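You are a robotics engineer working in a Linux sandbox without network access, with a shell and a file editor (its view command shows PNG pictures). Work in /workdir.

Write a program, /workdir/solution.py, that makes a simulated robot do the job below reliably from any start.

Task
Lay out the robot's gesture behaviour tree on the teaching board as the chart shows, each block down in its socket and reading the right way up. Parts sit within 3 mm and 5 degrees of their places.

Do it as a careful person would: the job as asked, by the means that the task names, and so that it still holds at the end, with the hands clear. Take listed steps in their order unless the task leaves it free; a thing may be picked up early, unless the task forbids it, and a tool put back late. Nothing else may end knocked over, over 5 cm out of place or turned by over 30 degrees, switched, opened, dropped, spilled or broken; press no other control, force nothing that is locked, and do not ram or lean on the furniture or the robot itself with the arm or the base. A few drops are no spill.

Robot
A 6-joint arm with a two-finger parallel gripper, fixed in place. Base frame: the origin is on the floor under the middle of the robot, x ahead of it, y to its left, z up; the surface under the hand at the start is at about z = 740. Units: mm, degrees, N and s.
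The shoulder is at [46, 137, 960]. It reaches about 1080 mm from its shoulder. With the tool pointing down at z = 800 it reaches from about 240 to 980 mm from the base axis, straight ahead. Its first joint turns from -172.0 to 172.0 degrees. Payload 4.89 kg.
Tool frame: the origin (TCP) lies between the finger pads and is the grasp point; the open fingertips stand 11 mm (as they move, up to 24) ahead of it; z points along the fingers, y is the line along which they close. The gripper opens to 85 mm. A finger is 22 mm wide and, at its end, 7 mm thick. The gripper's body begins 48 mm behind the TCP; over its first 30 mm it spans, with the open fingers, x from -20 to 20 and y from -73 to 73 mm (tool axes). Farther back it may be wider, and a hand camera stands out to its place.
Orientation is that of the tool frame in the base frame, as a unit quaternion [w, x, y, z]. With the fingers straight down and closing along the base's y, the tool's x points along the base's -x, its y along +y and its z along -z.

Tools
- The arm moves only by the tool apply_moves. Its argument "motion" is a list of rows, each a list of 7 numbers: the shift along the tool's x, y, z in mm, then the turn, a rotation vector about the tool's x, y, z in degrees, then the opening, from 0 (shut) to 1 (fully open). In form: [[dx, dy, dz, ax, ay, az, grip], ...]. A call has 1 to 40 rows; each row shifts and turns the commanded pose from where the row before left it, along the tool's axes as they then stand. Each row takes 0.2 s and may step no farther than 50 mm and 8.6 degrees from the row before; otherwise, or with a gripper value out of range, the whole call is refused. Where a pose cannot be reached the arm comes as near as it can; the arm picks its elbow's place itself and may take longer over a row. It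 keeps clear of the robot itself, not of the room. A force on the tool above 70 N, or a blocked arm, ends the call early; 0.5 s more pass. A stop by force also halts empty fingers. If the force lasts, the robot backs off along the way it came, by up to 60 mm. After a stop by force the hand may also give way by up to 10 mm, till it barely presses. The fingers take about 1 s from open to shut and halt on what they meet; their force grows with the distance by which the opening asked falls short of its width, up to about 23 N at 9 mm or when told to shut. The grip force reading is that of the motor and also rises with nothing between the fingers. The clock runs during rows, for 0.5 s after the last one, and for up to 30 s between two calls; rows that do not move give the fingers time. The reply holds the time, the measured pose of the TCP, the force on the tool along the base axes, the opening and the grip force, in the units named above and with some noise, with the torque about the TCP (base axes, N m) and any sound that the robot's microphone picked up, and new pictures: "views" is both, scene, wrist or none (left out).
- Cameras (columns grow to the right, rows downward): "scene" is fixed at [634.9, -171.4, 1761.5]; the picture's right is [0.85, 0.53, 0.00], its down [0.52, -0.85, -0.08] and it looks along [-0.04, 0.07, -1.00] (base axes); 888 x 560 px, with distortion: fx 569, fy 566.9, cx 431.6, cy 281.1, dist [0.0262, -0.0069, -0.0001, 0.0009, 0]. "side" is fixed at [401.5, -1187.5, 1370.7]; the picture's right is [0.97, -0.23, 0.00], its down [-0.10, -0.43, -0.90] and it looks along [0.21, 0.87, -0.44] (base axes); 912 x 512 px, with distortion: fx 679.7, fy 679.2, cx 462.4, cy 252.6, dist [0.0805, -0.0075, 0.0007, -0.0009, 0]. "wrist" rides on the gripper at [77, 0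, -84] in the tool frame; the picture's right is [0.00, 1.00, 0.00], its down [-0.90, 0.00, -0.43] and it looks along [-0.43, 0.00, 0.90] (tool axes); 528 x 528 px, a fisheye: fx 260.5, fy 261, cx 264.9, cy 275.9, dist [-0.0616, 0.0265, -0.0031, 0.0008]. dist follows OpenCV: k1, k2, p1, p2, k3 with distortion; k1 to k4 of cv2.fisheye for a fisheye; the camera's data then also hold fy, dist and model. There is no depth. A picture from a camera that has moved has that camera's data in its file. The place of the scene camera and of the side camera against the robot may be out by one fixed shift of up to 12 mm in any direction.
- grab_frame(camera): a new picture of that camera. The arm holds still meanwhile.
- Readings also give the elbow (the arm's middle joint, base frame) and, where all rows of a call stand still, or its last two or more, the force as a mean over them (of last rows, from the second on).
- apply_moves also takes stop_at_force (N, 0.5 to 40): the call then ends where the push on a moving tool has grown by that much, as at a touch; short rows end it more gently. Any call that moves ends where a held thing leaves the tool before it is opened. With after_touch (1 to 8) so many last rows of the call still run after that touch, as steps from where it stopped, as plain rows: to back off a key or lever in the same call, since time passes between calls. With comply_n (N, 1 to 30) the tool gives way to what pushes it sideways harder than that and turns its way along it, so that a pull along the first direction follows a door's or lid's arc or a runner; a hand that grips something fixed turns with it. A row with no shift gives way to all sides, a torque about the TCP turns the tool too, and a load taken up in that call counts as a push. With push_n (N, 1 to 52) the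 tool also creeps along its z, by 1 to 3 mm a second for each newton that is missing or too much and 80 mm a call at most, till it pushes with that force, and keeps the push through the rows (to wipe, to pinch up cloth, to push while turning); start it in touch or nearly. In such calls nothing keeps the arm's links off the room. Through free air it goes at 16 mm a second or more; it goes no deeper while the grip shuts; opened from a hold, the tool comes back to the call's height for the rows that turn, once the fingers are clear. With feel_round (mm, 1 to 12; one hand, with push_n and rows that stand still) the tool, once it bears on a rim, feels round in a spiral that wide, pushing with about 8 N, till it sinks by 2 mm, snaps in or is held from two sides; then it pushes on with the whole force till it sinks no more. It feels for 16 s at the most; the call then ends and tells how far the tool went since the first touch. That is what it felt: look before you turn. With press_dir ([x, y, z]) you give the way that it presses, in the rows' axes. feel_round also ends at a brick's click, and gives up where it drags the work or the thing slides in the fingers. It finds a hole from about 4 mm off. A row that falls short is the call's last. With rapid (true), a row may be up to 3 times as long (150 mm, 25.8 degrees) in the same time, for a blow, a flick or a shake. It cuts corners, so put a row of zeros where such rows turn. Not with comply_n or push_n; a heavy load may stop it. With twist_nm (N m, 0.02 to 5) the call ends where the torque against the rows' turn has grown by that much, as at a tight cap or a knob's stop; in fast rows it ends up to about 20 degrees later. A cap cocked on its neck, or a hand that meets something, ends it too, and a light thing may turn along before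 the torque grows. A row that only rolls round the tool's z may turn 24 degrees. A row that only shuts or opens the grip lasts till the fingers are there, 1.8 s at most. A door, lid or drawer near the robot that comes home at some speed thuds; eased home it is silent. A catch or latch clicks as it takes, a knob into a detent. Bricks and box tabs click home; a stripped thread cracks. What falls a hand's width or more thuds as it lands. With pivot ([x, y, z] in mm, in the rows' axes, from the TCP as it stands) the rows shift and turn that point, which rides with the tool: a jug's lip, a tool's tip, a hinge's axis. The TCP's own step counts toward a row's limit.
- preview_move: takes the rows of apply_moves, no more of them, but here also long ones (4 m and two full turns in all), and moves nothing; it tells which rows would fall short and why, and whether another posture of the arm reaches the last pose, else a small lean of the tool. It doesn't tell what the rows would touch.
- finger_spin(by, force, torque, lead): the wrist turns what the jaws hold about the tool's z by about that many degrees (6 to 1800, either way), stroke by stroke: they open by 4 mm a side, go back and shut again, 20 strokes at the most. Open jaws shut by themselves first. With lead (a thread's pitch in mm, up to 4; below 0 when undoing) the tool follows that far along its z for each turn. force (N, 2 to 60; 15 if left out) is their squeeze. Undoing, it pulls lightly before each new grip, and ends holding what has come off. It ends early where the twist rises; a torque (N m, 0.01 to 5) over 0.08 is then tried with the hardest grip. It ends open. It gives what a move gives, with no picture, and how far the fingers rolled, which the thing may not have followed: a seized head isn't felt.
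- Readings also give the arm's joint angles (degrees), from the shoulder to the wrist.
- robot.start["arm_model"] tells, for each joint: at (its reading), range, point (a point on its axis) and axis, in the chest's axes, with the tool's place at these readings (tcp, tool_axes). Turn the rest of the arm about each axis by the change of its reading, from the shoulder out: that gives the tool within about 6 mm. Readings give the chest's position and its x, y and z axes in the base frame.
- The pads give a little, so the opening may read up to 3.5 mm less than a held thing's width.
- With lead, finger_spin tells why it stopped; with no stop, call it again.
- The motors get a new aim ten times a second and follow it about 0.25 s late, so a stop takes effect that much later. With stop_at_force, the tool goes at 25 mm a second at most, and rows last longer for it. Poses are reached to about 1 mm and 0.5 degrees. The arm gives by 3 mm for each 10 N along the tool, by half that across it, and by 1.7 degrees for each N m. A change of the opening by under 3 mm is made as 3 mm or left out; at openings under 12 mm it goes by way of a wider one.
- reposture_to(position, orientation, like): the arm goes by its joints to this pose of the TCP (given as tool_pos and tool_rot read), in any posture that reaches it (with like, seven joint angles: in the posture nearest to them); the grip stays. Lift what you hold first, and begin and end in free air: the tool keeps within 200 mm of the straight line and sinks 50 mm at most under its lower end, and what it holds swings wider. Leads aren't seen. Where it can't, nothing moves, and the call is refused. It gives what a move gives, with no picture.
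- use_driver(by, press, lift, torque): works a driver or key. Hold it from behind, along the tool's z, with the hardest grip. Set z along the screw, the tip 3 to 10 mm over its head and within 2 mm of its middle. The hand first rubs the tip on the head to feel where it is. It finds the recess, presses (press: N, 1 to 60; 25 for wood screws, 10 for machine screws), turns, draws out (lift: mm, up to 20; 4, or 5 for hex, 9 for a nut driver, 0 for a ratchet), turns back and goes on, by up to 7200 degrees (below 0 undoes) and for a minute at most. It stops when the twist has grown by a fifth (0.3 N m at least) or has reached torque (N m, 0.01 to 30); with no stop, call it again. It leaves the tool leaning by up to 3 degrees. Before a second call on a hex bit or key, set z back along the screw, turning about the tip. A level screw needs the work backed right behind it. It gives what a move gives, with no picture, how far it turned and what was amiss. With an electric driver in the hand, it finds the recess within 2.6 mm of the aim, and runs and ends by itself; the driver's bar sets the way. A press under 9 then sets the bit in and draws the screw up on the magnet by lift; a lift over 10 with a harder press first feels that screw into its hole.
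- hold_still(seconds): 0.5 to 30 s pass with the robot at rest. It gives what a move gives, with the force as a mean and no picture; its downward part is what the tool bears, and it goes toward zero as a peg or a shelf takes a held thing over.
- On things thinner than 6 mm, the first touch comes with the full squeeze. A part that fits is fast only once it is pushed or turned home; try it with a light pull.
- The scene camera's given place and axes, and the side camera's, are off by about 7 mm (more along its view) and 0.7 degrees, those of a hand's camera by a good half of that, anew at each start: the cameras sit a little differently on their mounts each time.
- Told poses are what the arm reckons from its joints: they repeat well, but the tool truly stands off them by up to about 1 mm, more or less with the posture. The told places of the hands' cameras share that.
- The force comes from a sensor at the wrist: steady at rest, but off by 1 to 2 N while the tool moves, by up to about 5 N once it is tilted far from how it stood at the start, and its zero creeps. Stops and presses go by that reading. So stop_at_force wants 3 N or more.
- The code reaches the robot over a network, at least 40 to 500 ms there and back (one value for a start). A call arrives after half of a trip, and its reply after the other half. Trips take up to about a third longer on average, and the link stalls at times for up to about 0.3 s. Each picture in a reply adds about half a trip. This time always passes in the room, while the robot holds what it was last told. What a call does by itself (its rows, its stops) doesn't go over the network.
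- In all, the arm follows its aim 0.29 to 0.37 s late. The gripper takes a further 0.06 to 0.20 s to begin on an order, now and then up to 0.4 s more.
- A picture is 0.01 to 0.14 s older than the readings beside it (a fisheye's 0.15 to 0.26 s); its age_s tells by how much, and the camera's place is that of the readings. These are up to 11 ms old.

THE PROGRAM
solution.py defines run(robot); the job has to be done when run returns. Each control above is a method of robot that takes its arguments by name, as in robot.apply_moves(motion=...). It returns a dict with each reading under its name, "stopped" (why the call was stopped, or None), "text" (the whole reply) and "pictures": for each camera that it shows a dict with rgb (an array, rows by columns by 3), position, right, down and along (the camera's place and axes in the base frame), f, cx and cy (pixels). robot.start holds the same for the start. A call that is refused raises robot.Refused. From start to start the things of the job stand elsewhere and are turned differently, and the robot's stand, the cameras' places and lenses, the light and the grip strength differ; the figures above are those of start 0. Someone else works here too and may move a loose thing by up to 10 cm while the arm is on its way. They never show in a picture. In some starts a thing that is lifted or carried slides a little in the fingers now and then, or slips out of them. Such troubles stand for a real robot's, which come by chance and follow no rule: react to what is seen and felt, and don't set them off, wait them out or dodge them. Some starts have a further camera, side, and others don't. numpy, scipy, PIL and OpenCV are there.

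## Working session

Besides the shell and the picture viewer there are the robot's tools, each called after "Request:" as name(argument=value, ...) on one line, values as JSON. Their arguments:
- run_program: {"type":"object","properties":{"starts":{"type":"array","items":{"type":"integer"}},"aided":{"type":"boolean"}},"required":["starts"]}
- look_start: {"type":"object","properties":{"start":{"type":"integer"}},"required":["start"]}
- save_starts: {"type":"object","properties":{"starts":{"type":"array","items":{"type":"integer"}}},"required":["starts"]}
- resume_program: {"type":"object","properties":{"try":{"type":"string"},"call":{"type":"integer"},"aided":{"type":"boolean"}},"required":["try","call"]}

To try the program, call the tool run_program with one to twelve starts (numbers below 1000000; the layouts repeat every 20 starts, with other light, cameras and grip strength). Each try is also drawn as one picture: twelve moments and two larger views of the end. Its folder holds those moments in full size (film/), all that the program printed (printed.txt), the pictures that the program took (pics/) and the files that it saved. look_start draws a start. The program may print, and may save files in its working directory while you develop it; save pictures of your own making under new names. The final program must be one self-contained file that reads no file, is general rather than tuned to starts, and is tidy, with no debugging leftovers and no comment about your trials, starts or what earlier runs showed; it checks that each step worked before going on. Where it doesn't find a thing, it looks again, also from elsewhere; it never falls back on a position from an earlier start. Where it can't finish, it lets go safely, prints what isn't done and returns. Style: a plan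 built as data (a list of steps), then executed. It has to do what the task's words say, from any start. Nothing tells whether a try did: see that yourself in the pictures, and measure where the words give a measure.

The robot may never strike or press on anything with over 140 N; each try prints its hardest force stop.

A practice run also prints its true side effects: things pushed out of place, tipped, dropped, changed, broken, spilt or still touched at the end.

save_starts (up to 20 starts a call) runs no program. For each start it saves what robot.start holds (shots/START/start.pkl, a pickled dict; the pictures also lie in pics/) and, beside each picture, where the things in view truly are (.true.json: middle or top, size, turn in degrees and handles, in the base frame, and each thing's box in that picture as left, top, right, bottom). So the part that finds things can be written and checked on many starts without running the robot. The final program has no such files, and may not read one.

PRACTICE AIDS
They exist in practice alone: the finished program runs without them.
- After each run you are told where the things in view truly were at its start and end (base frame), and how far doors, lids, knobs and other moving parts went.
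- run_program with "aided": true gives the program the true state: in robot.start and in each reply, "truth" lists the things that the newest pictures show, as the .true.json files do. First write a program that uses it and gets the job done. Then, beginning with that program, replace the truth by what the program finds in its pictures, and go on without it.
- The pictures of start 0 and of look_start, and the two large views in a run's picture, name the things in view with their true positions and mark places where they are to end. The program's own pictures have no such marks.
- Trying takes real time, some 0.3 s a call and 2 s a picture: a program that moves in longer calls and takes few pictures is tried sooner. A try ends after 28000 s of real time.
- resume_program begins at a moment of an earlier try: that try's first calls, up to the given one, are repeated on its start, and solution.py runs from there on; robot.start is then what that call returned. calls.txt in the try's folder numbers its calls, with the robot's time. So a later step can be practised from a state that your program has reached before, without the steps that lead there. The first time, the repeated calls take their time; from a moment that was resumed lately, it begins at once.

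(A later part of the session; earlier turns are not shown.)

Request:
run_program(starts=[0], aided=true)

```text
start 0: the program ran to its end; ended at 57 s after 25 calls; force stops 0; side effects: tree root is still touched; picture: runs/002_start0/film.png
truly, at the start (base frame, mm): teaching board middle [657.0, -111.0, 749.0], turned -93.0 degrees; sequence block middle [613.0, 150.0, 753.0], turned -89.0 degrees; run condition block middle [668.0, 150.0, 753.0], turned -88.0 degrees; lights block middle [723.0, 150.0, 753.0], turned -87.0 degrees; selector block middle [613.0, -442.0, 753.0], turned -87.0 degrees; sequence block middle [723.0, 222.0, 753.0], turned -95.0 degrees; sequence block middle [778.0, 150.0, 753.0], turned -90.0 degrees; nose-up condition block middle [668.0, -442.0, 753.0], turned -89.0 degrees; clockwise block middle [723.0, -442.0, 753.0], turned -94.0 degrees; anticlockwise block middle [668.0, -370.0, 753.0], turned -89.0 degrees; side condition block middle [613.0, -370.0, 753.0], turned -92.0 degrees; repeat block middle [668.0, 222.0, 753.0], turned -94.0 degrees; clockwise block middle [778.0, 222.0, 753.0], turned -86.0 degrees; forward block middle [723.0, -370.0, 753.0], turned -93.0 degrees; white jack plug middle [582.0, 311.0, 746.0], turned -90.0 degrees; yellow jack plug middle [582.0, 341.0, 746.0], turned -90.0 degrees
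truly, at the end (base frame, mm): teaching board middle [657.0, -111.0, 749.0], turned -93.0 degrees; sequence block middle [612.0, 149.0, 782.0], turned -89.0 degrees; run condition block middle [668.0, 150.0, 753.0], turned -88.0 degrees; lights block middle [723.0, 150.0, 753.0], turned -87.0 degrees; selector block middle [613.0, -442.0, 753.0], turned -87.0 degrees; sequence block middle [723.0, 222.0, 753.0], turned -95.0 degrees; sequence block middle [778.0, 150.0, 753.0], turned -90.0 degrees; nose-up condition block middle [668.0, -442.0, 753.0], turned -89.0 degrees; clockwise block middle [723.0, -442.0, 753.0], turned -94.0 degrees; anticlockwise block middle [668.0, -370.0, 753.0], turned -89.0 degrees; side condition block middle [613.0, -370.0, 753.0], turned -92.0 degrees; repeat block middle [668.0, 222.0, 753.0], turned -94.0 degrees; clockwise block middle [778.0, 222.0, 753.0], turned -86.0 degrees; forward block middle [723.0, -370.0, 753.0], turned -93.0 degrees; node tray middle [695.0, 186.0, 746.0], turned -90.0 degrees; white jack plug middle [582.0, 311.0, 746.0], turned -90.0 degrees
[-0.3 -0.2 -0.1] [0. 0. 0.] F [-0.4, -0.1, -0.4] w 85.2 0.0 None
b810r t 8.3 cmd [ 687. -211.  810.] err [ 0.  -0.5 -0.2] [0. 0. 0.] F [-0.9, -0.5, -0.3] w 85.2 0.2 None
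b790 t 9.8 cmd [ 627. -211.  790.] err [ 0.4 -0.3  0.1] [ 0.   -0.11  0.  ] F [-1.0, 0.0, -0.2] w 85.2 0.1 None
b790 t 11.9 cmd [747. -61. 790.] err [ 0.  -0.1  0.3] [0. 0. 0.] F [-1.4, -0.8, -0.5] w 85.2 0.1 None
y45 t 14.3 cmd [ 657. -111.  860.] err [ 0.5 -0.1  0.2] [0.21 0.09 0.03] F [-0.6, -0.5, -0.2] w 85.2 0.0 None
y90 t 16.6 cmd [657. -81. 860.] err [ 0.2 -0.2  0.1] [ 0.    0.16 -0.16] F [-0.6, -0.4, -0.6] w 85.2 0.1 None
y-45 t 21.1 cmd [ 657. -111.  860.] err [-0.3 -0.2  0.3] [ 0.17 -0.19 -0.03] F [-0.9, 0.6, -0.2] w 85.2 0.1 None
y-90 t 23.4 cmd [ 657. -141.  860.] err [ 0.1 -0.4  0.3] [ 0.08 -0.24  0.16] F [-0.7, -0.2, -0.1] w 85.2 0.0 None
chart t 27.0 cmd [ 717. -111.  930.] err [0.  0.  0.2] [ 0.   -0.17  0.  ] F [-1.7, -0.1, 0.4] w 85.2 0.1 None
mid t 29.1 cmd [ 657. -111.  900.] err [ 0.  -0.1  0.6] [ 0.11 -0.11 -0.11] F [-0.9, -0.7, -0.4] w 85.2 0.1 None
tray900 t 31.7 cmd [730. 186. 900.] err [ 0.3 -0.2  0.2] [ 0.11 -0.11  0.  ] F [-1.2, -0.6, -0.7] w 85.2 0.0 None
tray810 t 33.5 cmd [720. 186. 810.] err [0.3 0.1 0.3] [ 0.11 -0.11 -0.11] F [-0.3, -0.2, 0.3] w 85.2 0.0 None
tray810 t 35.0 cmd [790. 186. 810.] err [-0.2 -0.4  0.2] [ 0.11 -0.11 -0.11] F [-1.3, -0.1, 0.1] w 85.2 0.1 None
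 t 36.7 cmd [730. 186. 900.] err [ 0.  -0.2 -0.1] [ 0.11 -0.11 -0.11] F [-0.6, -0.1, -0.5] w 85.2 0.2 None
tray900 t 40.6 cmd [ 730. -406.  900.] err [-0.7 -0.4 -0.5] [ 0.11 -0.11 -0.11] F [-0.9, -0.3, -0.1] w 85.2 0.0 None
tray810 t 42.3 cmd [ 720. -406.  810.] err [-0.2 -0.8 -0.6] [ 0.11 -0.11 -0.11] F [-1.0, -0.2, -0.1] w 85.2 0.1 None
tray810 t 43.9 cmd [ 790. -406.  810.] err [-0.3 -0.3 -0.3] [ 0.11 -0.11 -0.11] F [-0.7, -0.2, -0.3] w 85.2 0.0 None
 t 45.6 cmd [ 730. -406.  900.] err [-0.6 -0.4  0.2] [ 0.11 -0.11 -0.11] F [-1.1, 0.3, -0.4] w 85.2 0.0 None
 t 49.3 cmd [613. 150. 900.] err [0.  0.1 0.1] [ 0.11 -0.11 -0.11] F [-0.9, -0.3, 0.0] w 55.2 0.0 None
pre t 50.9 cmd [613. 150. 800.] err [-0.1 -0.2  0.6] [ 0.11  0.12 -0.08] F [-1.0, -0.6, 0.1] w 55.2 0.0 None
pre2 t 53.2 cmd [613. 150. 772.] err [0.7 0.  0.5] [ 0.11  0.12 -0.08] F [-1.0, -0.3, -0.2] w 55.2 0.0 None
grip t 55.3 cmd [613. 150. 768.] err [ 1.3 -0.1  3.4] [ 0.11  0.   -0.08] F [-2.4, -0.2, 6.9] w 40.0 22.5 None
lift t 56.6 cmd [613. 150. 800.] err [ 0.3 -0.4  0.6] [ 0.11  0.12 -0.08] F [-0.9, 0.2, 0.1] w 40.0 23.0 None
```

```bash
cd /workdir; ls runs/002_start0 runs/002_start0/pics | head -70; head -30 runs/002_start0/printed.txt; cat runs/002_start0/calls.txt | head -5; python3 -c "
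import cv2,numpy as np,pickle
L=pickle.load(open('runs/002_start0/log.pkl','rb'))
ims=[r['pictures']['wrist']['rgb'][:,:,::-1] for t,r in L if r.get('pictures')]
print(len(ims))
cv2.imwrite('v/a.png',np.vstack([np.hstack([ims[i] for i in (1,2,4)]),np.hstack([ims[i] for i in (7,10,12)]),np.hstack([ims[i] for i in (15,18,20)])]))
"
```

```text
runs/002_start0:
calls.txt
film
film.png
log.pkl
pics
printed.txt
solution.py

runs/002_start0/pics:
000_scene.json
000_scene.png
000_side.json
000_side.png
000_wrist.json
000_wrist.png
001_wrist.json
001_wrist.png
002_wrist.json
002_wrist.png
003_wrist.json
003_wrist.png
005_wrist.json
005_wrist.png
006_wrist.json
006_wrist.png
007_wrist.json
007_wrist.png
009_wrist.json
009_wrist.png
010_wrist.json
010_wrist.png
011_wrist.json
011_wrist.png
013_wrist.json
013_wrist.png
014_wrist.json
014_wrist.png
017_wrist.json
017_wrist.png
018_wrist.json
018_wrist.png
020_wrist.json
020_wrist.png
022_wrist.json
022_wrist.png
024_wrist.json
024_wrist.png
025_wrist.json
025_wrist.png
029_wrist.json
029_wrist.png
030_wrist.json
030_wrist.png
031_wrist.json
031_wrist.png
033_scene.json
033_scene.png
033_wrist.json
033_wrist.png
over t 2.7 cmd [ 657. -111.  950.] err [ 0.4 -0.2 -0.1] [0. 0. 0.] F [-1.0, 0.2, -0.4] w 85.2 0.0 None
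time_s: 2.7
tool_pos: [657.4, -111.2, 949.9]
tool_rot: [0.0, 0.0, 1.0, 0.0]
contact_force: [-1.0, 0.2, -0.4]
mean force: [-0.58, -0.59, -0.46]
torque: [-0.01, -0.16, 0.02]
width: 85.2
finger_force: 0.0
joint angles: [-23.3, 19.1, 0.0, 96.6, 115.7, 90.0, -23.3]
elbow: [190.1, -49.0, 1362.0]
joints allow a turn about the tool's z of: [190.0, -150.0]
chest position: [-0.1, 0.0, 960.0]
chest axes: [[1.0, -0.0001, 0.0], [0.0001, 1.0, 0.0], [0.0, 0.0, 1.0]]
b860 t 4.4 cmd [ 687. -111.  860.] err [ 0.3 -0.2 -0.1] [0. 0. 0.] F [-0.6, 0.0, 0.1] w 85.2 0.0 None
b810l t 6.2 cmd [687. -11. 810.] err [-0.3 -0.2 -0.1] [0. 0. 0.] F [-0.4, -0.1, -0.4] w 85.2 0.0 None
b810r t 8.3 cmd [ 687. -211.  810.] err [ 0.  -0.5 -0.2] [0. 0. 0.] F [-0.9, -0.5, -0.3] w 85.2 0.2 None
b790 t 9.8 cmd [ 627. -211.  790.] err [ 0.4 -0.3  0.1] [ 0.   -0.11  0.  ] F [-1.0, 0.0, -0.2] w 85.2 0.1 None
b790 t 11.9 cmd [747. -61. 790.] err [ 0.  -0.1  0.3] [0. 0. 0.] F [-1.4, -0.8, -0.5] w 85.2 0.1 None
y45 t 14.3 cmd [ 657. -111.  860.] err [ 0.5 -0.1  0.2] [0.21 0.09 0.03] F [-0.6, -0.5, -0.2] w 85.2 0.0 None
y90 t 16.6 cmd [657. -81. 860.] err [ 0.2 -0.2  0.1] [ 0.    0.16 -0.16] F [-0.6, -0.4, -0.6] w 85.2 0.1 None
y-45 t 21.1 cmd [ 657. -111.  860.] err [-0.3 -0.2  0.3] [ 0.17 -0.19 -0.03] F [-0.9, 0.6, -0.2] w 85.2 0.1 None
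y-90 t 23.4 cmd [ 657. -141.  860.] err [ 0.1 -0.4  0.3] [ 0.08 -0.24  0.16] F [-0.7, -0.2, -0.1] w 85.2 0.0 None
chart t 27.0 cmd [ 717. -111.  930.] err [0.  0.  0.2] [ 0.   -0.17  0.  ] F [-1.7, -0.1, 0.4] w 85.2 0.1 None
mid t 29.1 cmd [ 657. -111.  900.] err [ 0.  -0.1  0.6] [ 0.11 -0.11 -0.11] F [-0.9, -0.7, -0.4] w 85.2 0.1 None
tray900 t 31.7 cmd [730. 186. 900.] err [ 0.3 -0.2  0.2] [ 0.11 -0.11  0.  ] F [-1.2, -0.6, -0.7] w 85.2 0.0 None
tray810 t 33.5 cmd [720. 186. 810.] err [0.3 0.1 0.3] [ 0.11 -0.11 -0.11] F [-0.3, -0.2, 0.3] w 85.2 0.0 None
tray810 t 35.0 cmd [790. 186. 810.] err [-0.2 -0.4  0.2] [ 0.11 -0.11 -0.11] F [-1.3, -0.1, 0.1] w 85.2 0.1 None
 t 36.7 cmd [730. 186. 900.] err [ 0.  -0.2 -0.1] [ 0.11 -0.11 -0.11] F [-0.6, -0.1, -0.5] w 85.2 0.2 None
tray900 t 40.6 cmd [ 730. -406.  900.] err [-0.7 -0.4 -0.5] [ 0.11 -0.11 -0.11] F [-0.9, -0.3, -0.1] w 85.2 0.0 None
1 2.7 s apply_moves
2 4.4 s apply_moves
3 6.2 s apply_moves
4 8.3 s apply_moves
5 9.8 s apply_moves
21
```

View /workdir/v/a.png

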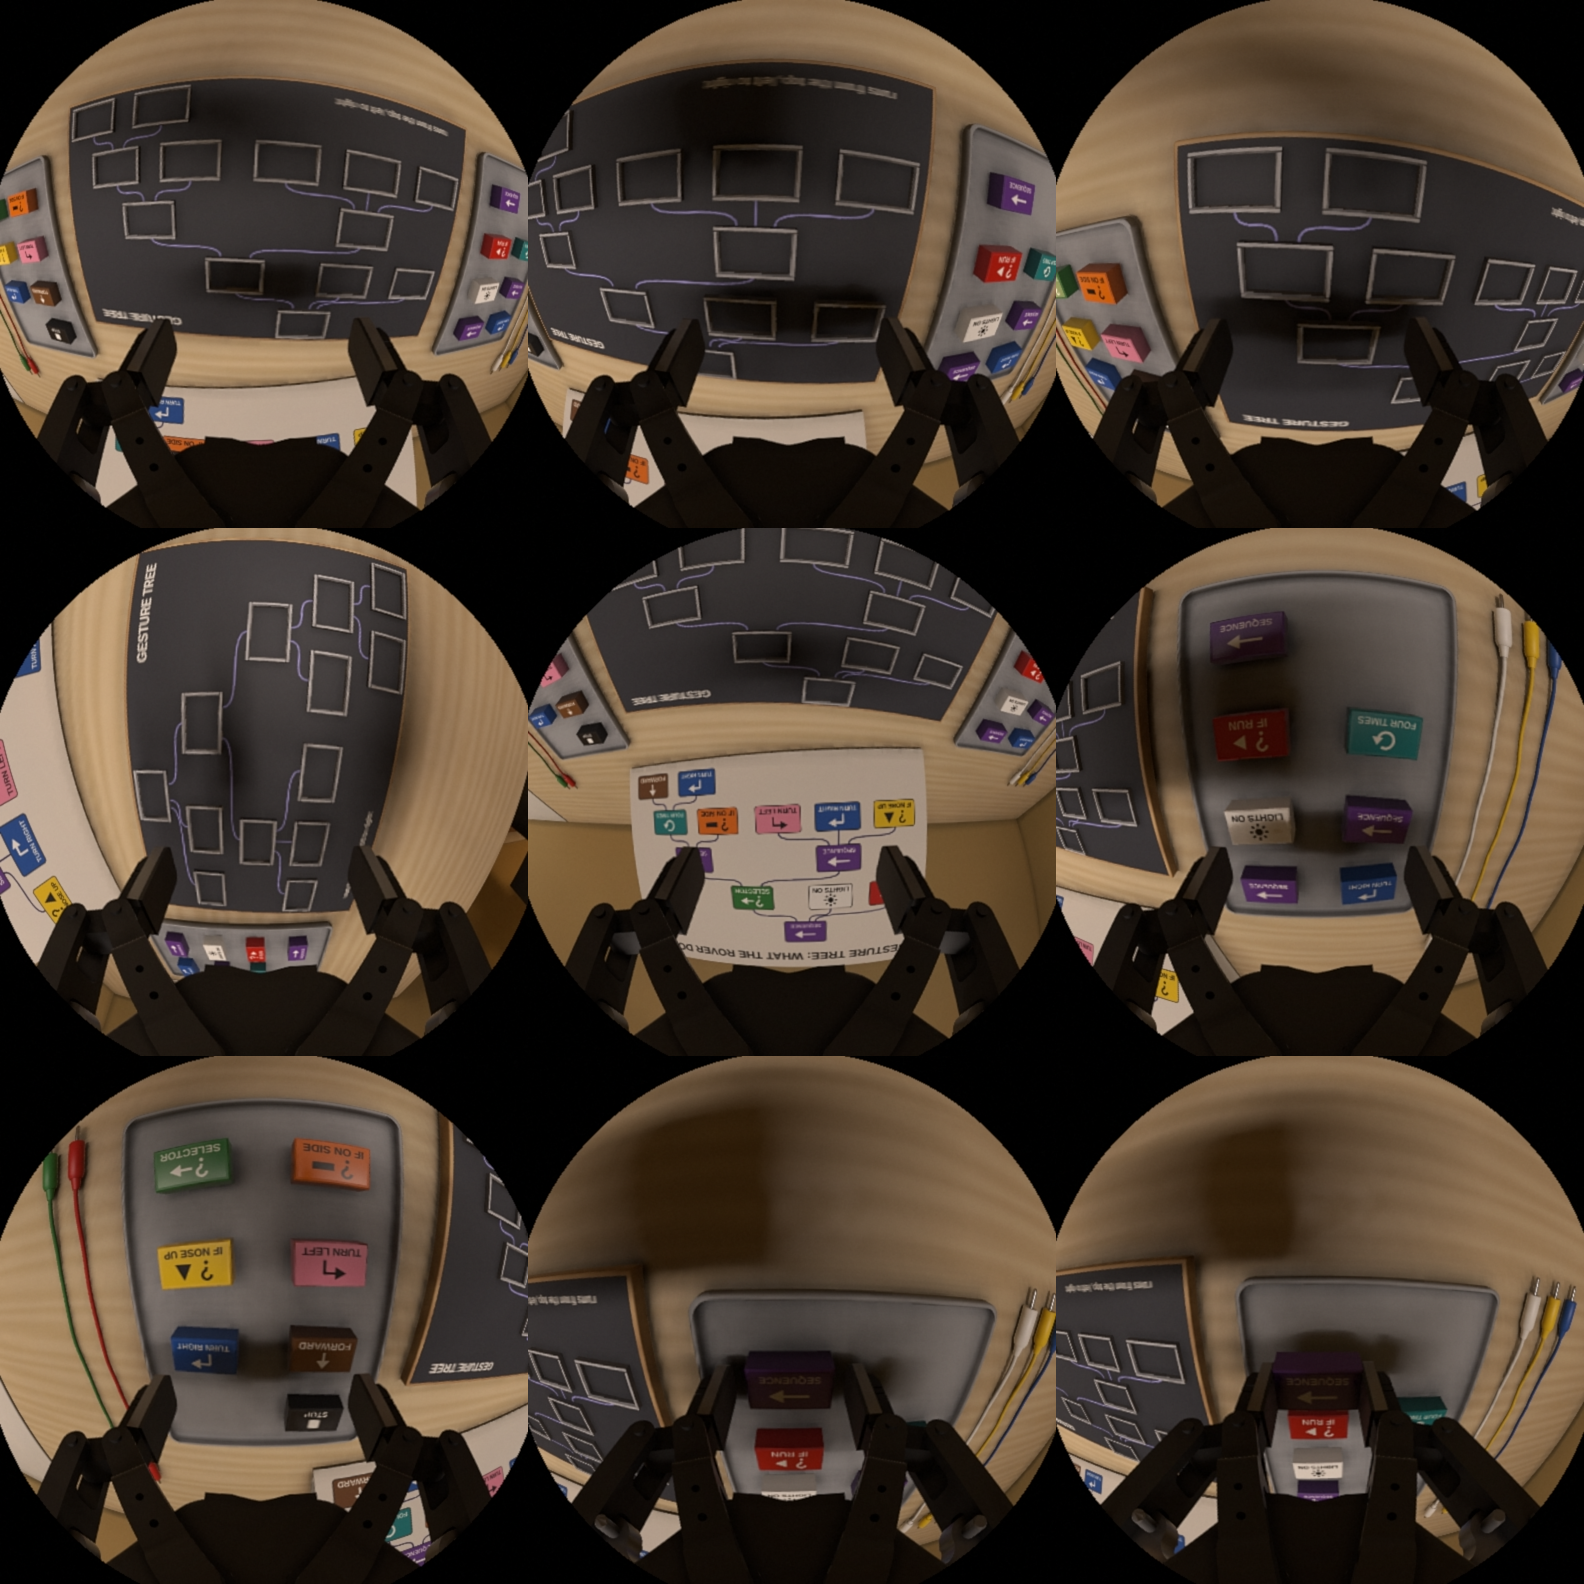

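```bash
cd /workdir; cat > dev.py <<'EOF'
import numpy as np, cv2, pickle
from scipy.spatial.transform import Rotation as Rot
def axes(pic): return np.array([pic['right'],pic['down'],pic['along']],float)
def project(pic,P):
    q=(np.asarray(P,float)-pic['position'])@axes(pic).T
    r=np.hypot(q[...,0],q[...,1])+1e-9
    k=pic['dist']
    if pic['model']=='fisheye':
        t=np.arctan2(r,q[...,2]);t2=t*t
        d=t*(1+t2*(k[0]+t2*(k[1]+t2*(k[2]+t2*k[3]))))/r
        x,y=q[...,0]*d,q[...,1]*d
    else:
        a,b=q[...,0]/q[...,2],q[...,1]/q[...,2];r2=a*a+b*b
        g=1+r2*(k[0]+r2*(k[1]+r2*k[4]))
        x=a*g+2*k[2]*a*b+k[3]*(r2+2*a*a);y=b*g+k[2]*(r2+2*b*b)+2*k[3]*a*b
    return np.stack([pic['f']*x+pic['cx'],pic['fy']*y+pic['cy']],-1)
def rect(pic,c,yaw,z,w,h,s):
    # u: right (yaw dir), v: up
    u=(np.arange(int(w*s))-(w*s-1)/2)/s; v=-(np.arange(int(h*s))-(h*s-1)/2)/s
    U,V=np.meshgrid(u,v);a=np.radians(yaw)
    P=np.stack([c[0]+U*np.cos(a)-V*np.sin(a),c[1]+U*np.sin(a)+V*np.cos(a),U*0+z],-1)
    m=project(pic,P).astype(np.float32)
    return cv2.remap(pic['rgb'],m[...,0],m[...,1],cv2.INTER_CUBIC)
def gam(im,g=0.6): return (255*(im/255.)**g).astype(np.uint8)
def save(n,im): cv2.imwrite('v/'+n+'.png',im[:,:,::-1] if im.ndim==3 else im)
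EOF
python3 -c "
from dev import *
L=pickle.load(open('runs/002_start0/log.pkl','rb'))
P=[r['pictures']['wrist'] for t,r in L if r.get('pictures')]
im=gam(rect(P[1],(657,-111),-93,759,380,246,4))
save('a',im)
"

```

```text
(no output)
```

View /workdir/v/a.png

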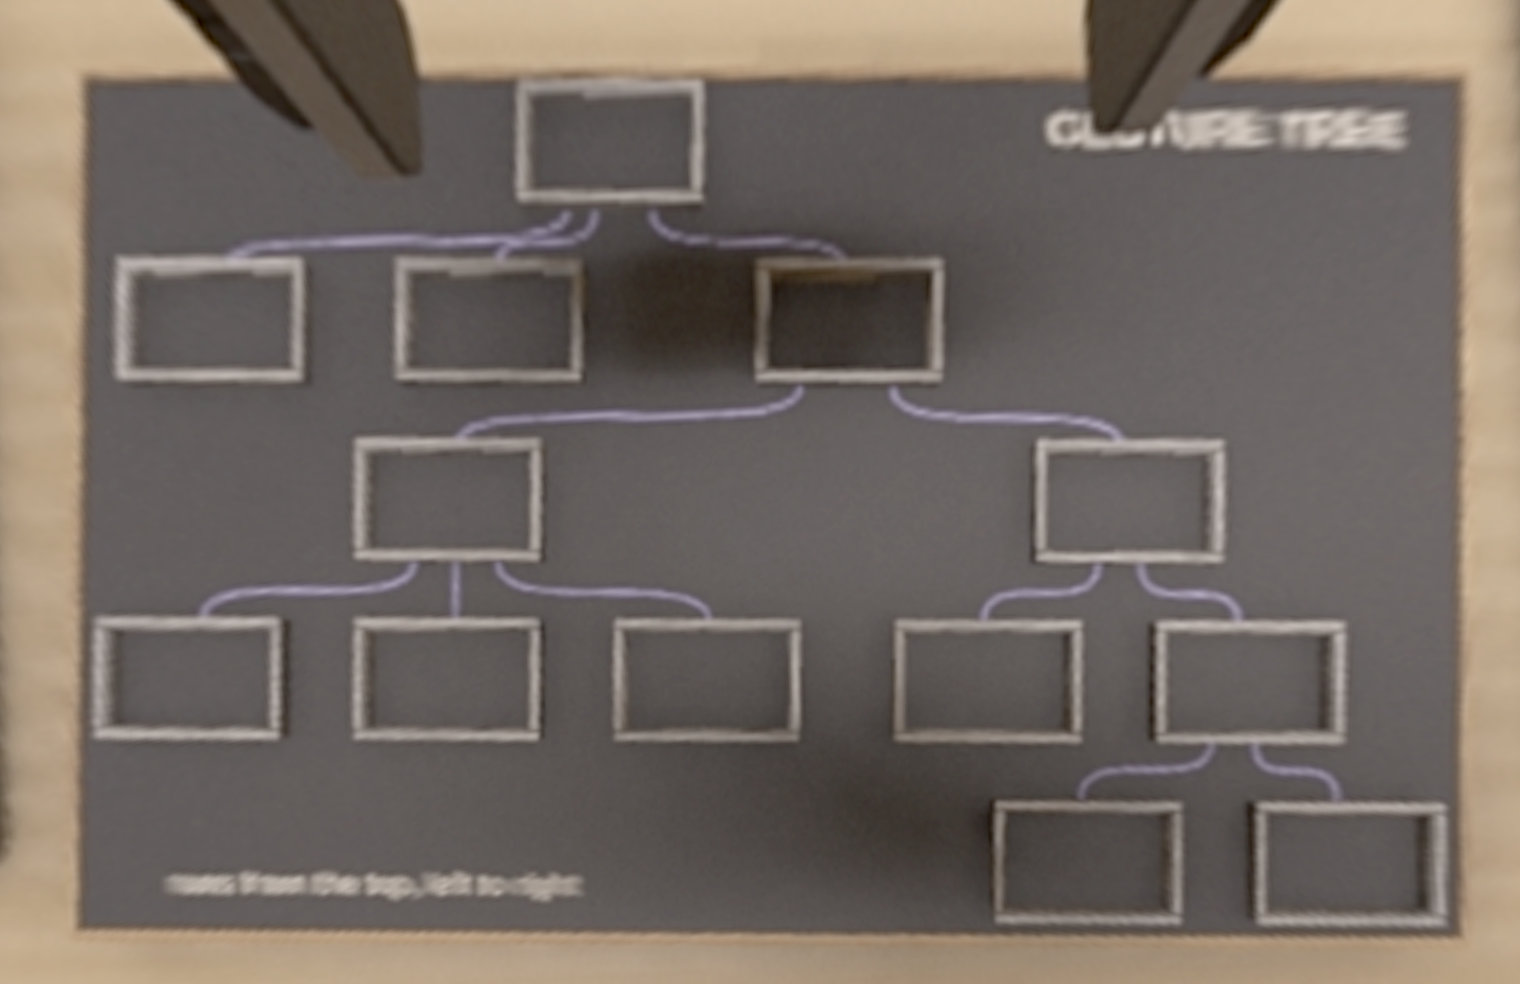

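```bash
cd /workdir; python3 -c "
from dev import *
L=pickle.load(open('runs/002_start0/log.pkl','rb'))
P=[r['pictures']['wrist'] for t,r in L if r.get('pictures')]
a=gam(rect(P[12],(695,186),-90,762,150,220,4))
b=gam(rect(P[15],(695,-406),-90,762,150,220,4))
c=cv2.resize(gam(P[20]['rgb'][270:380,190:340],0.45),None,fx=4,fy=4,interpolation=cv2.INTER_CUBIC)
d=cv2.resize(gam(P[19]['rgb'][270:380,190:340],0.45),None,fx=4,fy=4,interpolation=cv2.INTER_CUBIC)
save('a',np.hstack([a,b,np.vstack([c,d])]))
save('b',cv2.resize(gam(P[10]['rgb'][200:460,90:420][::-1,::-1],0.8),None,fx=3,fy=3,interpolation=cv2.INTER_CUBIC))
"

```

```text
(no output)
```

View /workdir/v/a.png

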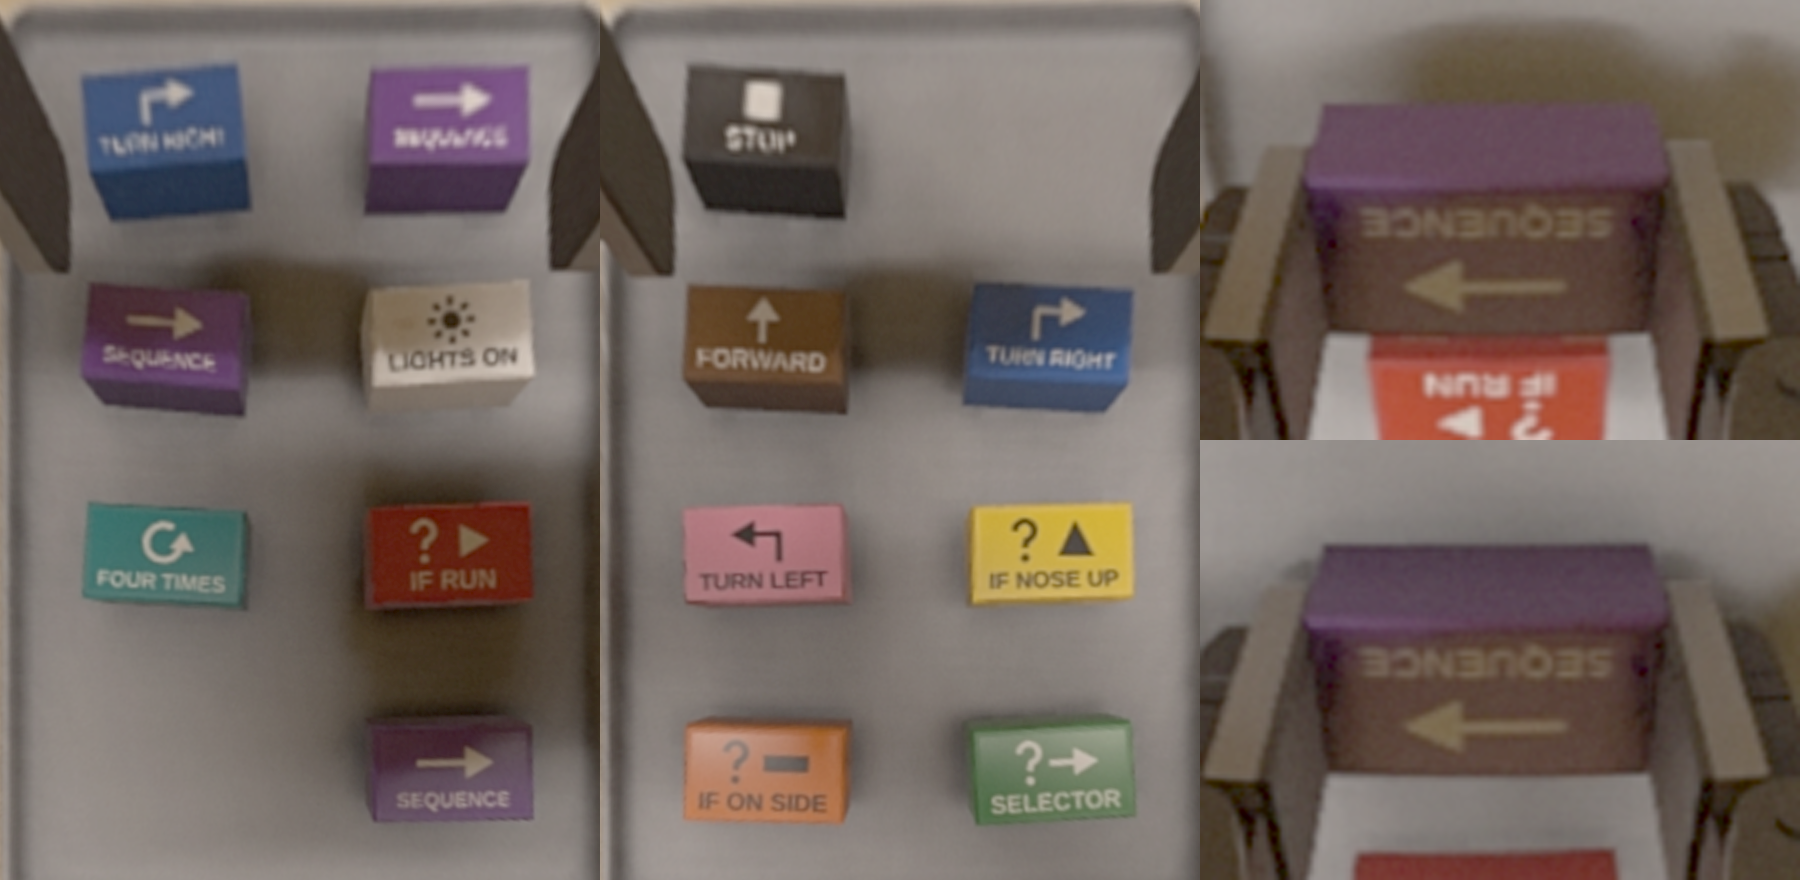

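View /workdir/v/b.png

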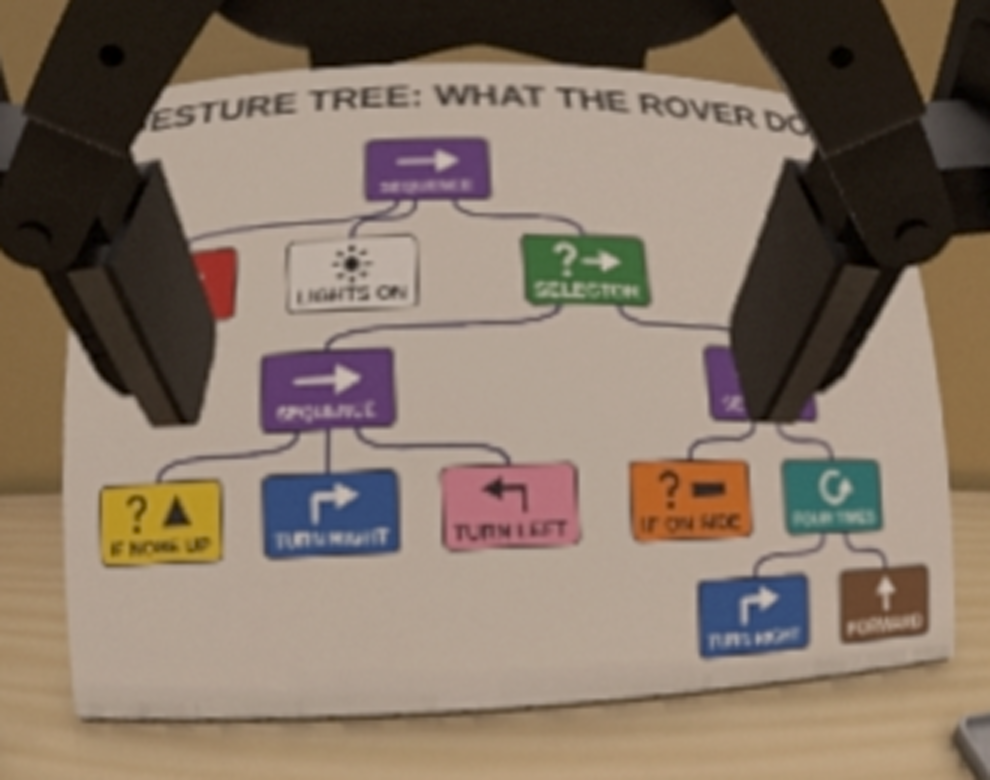

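```bash
cd /workdir; cat > t1.py <<'EOF'
from dev import *
from scipy.optimize import least_squares
from scipy.ndimage import map_coordinates
L=pickle.load(open('runs/002_start0/log.pkl','rb'))
P=[r['pictures']['wrist'] for t,r in L if r.get('pictures')][:11]
S=np.array([(-35,90),(-135,45),(-65,45),(25,45),(-75,0),(95,0),(-140,-45),(-75,-45),(-10,-45),(60,-45),(125,-45),(85,-90),(150,-90)],float)
def corr(pic,c):
    A=axes(pic); q=dict(pic); q['position']=pic['position']+A.T@c[:3]
    A2=Rot.from_rotvec(c[3:6],degrees=True).as_matrix().T@A
    q['right'],q['down'],q['along']=A2; return q
def world(b,uv):
    a=np.radians(b[3]);c,s=np.cos(a),np.sin(a)
    return np.stack([b[0]+c*uv[...,0]-s*uv[...,1],b[1]+s*uv[...,0]+c*uv[...,1],b[2]+0*uv[...,0]],-1)
# edges: socket, axis, side, inner/outer, t
E=[]
for i,s in enumerate(S):
    for ax in (0,1):
        for side in (-1,1):
            for outer in (0,1):
                for t in ((-7,0,7) if ax==0 else (-14,-5,5,14)):
                    E.append((i,ax,side,outer,t))
E=np.array(E)
def uv(g,E,dS=None):
    half=np.array(g[:2])[E[:,1]]+E[:,3]*g[2]
    o=S[E[:,0]].copy()
    if dS is not None: o+=dS[E[:,0]]
    k=np.arange(len(E)); o[k,E[:,1]]+=E[:,2]*half; o[k,1-E[:,1]]+=E[:,4]
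    n=np.zeros_like(o); n[k,E[:,1]]=E[:,2]*(2*E[:,3]-1)
    return o,n
def measure(pic,b,g,rng):
    o,n=uv(g,E); W=world(b,o); N=world(b,o+n)-W
    away=((W-pic['position'])*N).sum(1)/np.linalg.norm(W-pic['position'],axis=1)
    p=project(pic,W); T=project(pic,world(b,o+n[:,::-1]))-p; nn=T[:,::-1]*[1,-1]; nn/=np.linalg.norm(nn,axis=1)[:,None]
    d=project(pic,W+N)-p; sc=(nn*d).sum(1); nn*=np.sign(sc)[:,None]; sc=abs(sc)
    ok=(away>-0.0)&(p[:,1]<315)&(np.hypot(*(p-[265,276]).T)<245)&(sc>.7)
    gray=cv2.cvtColor(pic['rgb'],cv2.COLOR_RGB2GRAY).astype(np.float32)
    ts=np.arange(-rng-.5,rng+.51,.25)
    pr=0
    for a in (-2,-1,0,1,2):
        q=p[:,None]+ts[None,:,None]*nn[:,None]+a*T[:,None]
        pr=pr+cv2.remap(gray,q[...,0].astype('f4'),q[...,1].astype('f4'),cv2.INTER_CUBIC)/5
    gr=pr[:,:-4]-pr[:,4:]; j=gr[:,1:-1].argmax(1)+1;k=np.arange(len(E))
    a,bb,c=gr[k,j-1],gr[k,j],gr[k,j+1]
    off=ts[2:-2][j]+.25*np.clip(.5*(a-c)/(a-2*bb+c-1e-9),-1,1)
    ok&=(bb>6)&(j>1)&(j<gr.shape[1]-2)
    return E[ok],(p+off[:,None]*nn)[ok],nn[ok]
x=np.array([0,0,0,0,0,0,657,-111,759,-93,21,13,2.5])
for it,rng in enumerate([6,5,4,3,2,2,2]):
    M=[measure(corr(p,x),x[6:10],x[10:13],rng) for p in P]
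    def res(x):
        r=[((project(corr(p,x),world(x[6:10],uv(x[10:13],e)[0]))-q)*n).sum(1) for p,(e,q,n) in zip(P,M)]
        return np.concatenate(r+[(x[10:13]-[21,13,2.5])*(100 if it<4 else 0)])
    x=least_squares(res,x,loss='cauchy',f_scale=.5).x
    r=res(x);print(x.round(2),len(r),np.median(abs(r)).round(3))
for p,(e,q,n) in zip(P,M):
    def r1(d): return ((project(corr(p,x),world(x[6:10]+d,uv(x[10:13],e)[0]))-q)*n).sum(1)
    s=least_squares(r1,np.zeros(4),loss='cauchy',f_scale=.5); print(len(e),s.x.round(2),np.median(abs(s.fun)).round(3),p['age_s'])
def r2(d): return np.concatenate([((project(corr(p,x),world(x[6:10],uv(x[10:13],e,d.reshape(-1,2))[0]))-q)*n).sum(1) for p,(e,q,n) in zip(P,M)])
print(least_squares(r2,np.zeros(26),loss='cauchy',f_scale=.5).x.reshape(-1,2).round(2).T)
ims=[]
for i,s in ((2,7),(4,11),(4,10),(5,2)):
    c=world(x[6:10],S[s]); ims.append(gam(rect(corr(P[i],x),c,x[9],x[8],56,40,10)))
save('a',np.vstack([np.hstack(ims[:2]),np.hstack(ims[2:])]))
np.save('x0.npy',x)
EOF
python3 t1.py
```

```text
[ 1.6800e+00  5.0000e-01  1.3500e+00 -2.8000e-01  1.8000e-01  3.4000e-01
  6.5725e+02 -1.0547e+02  7.5892e+02 -9.3470e+01  2.1000e+01  1.3000e+01
  2.0900e+00] 1193 0.163
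[ 1.5800e+00  5.5000e-01  1.3200e+00 -2.9000e-01  2.0000e-01  3.5000e-01
  6.5731e+02 -1.0540e+02  7.5895e+02 -9.3480e+01  2.1000e+01  1.3000e+01
  2.0900e+00] 1325 0.161
[ 1.5800e+00  5.5000e-01  1.3200e+00 -2.9000e-01  2.0000e-01  3.5000e-01
  6.5731e+02 -1.0540e+02  7.5895e+02 -9.3480e+01  2.1000e+01  1.3000e+01
  2.0900e+00] 1327 0.162
[ 1.5800e+00  5.5000e-01  1.3200e+00 -2.9000e-01  2.0000e-01  3.5000e-01
  6.5731e+02 -1.0540e+02  7.5895e+02 -9.3480e+01  2.1000e+01  1.3000e+01
  2.0900e+00] 1326 0.161
[ 1.6000e+00  5.5000e-01  1.3300e+00 -2.9000e-01  2.0000e-01  3.5000e-01
  6.5731e+02 -1.0540e+02  7.5889e+02 -9.3480e+01  2.0990e+01  1.2950e+01
  2.1400e+00] 1325 0.158
[ 1.6100e+00  5.4000e-01  1.3200e+00 -2.9000e-01  2.0000e-01  3.5000e-01
  6.5731e+02 -1.0540e+02  7.5889e+02 -9.3480e+01  2.0990e+01  1.2950e+01
  2.1400e+00] 1325 0.158
[ 1.6000e+00  5.5000e-01  1.3200e+00 -2.9000e-01  2.0000e-01  3.5000e-01
  6.5731e+02 -1.0540e+02  7.5889e+02 -9.3480e+01  2.0990e+01  1.2950e+01
  2.1400e+00] 1325 0.157
176 [ 0.02 -0.18  0.53  0.  ] 0.132 0.228
168 [-0.18  0.08 -0.02  0.  ] 0.112 0.242
92 [ 0.18  0.07 -0.26 -0.  ] 0.119 0.232
120 [-0.07 -0.2  -0.06  0.07] 0.12 0.221
76 [ 0.13  0.18  0.16 -0.02] 0.155 0.236
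85 [-0.05  0.2  -0.41 -0.04] 0.114 0.224
112 [-0.02 -0.12  0.02 -0.05] 0.104 0.246
127 [ 0.06 -0.04  0.1  -0.06] 0.1 0.234
153 [-0.01 -0.03  0.2   0.  ] 0.08 0.238
128 [-0.06  0.08 -0.09 -0.01] 0.133 0.226
85 [-0.14 -0.12  0.34  0.  ] 0.063 0.233
[[-0.07 -0.12 -0.07  0.05 -0.03  0.16 -0.01  0.03 -0.04  0.05 -0.   -0.01
   0.08]
 [-0.03  0.02 -0.01 -0.04 -0.03 -0.04  0.03  0.05  0.01 -0.02 -0.02  0.04
   0.03]]
```

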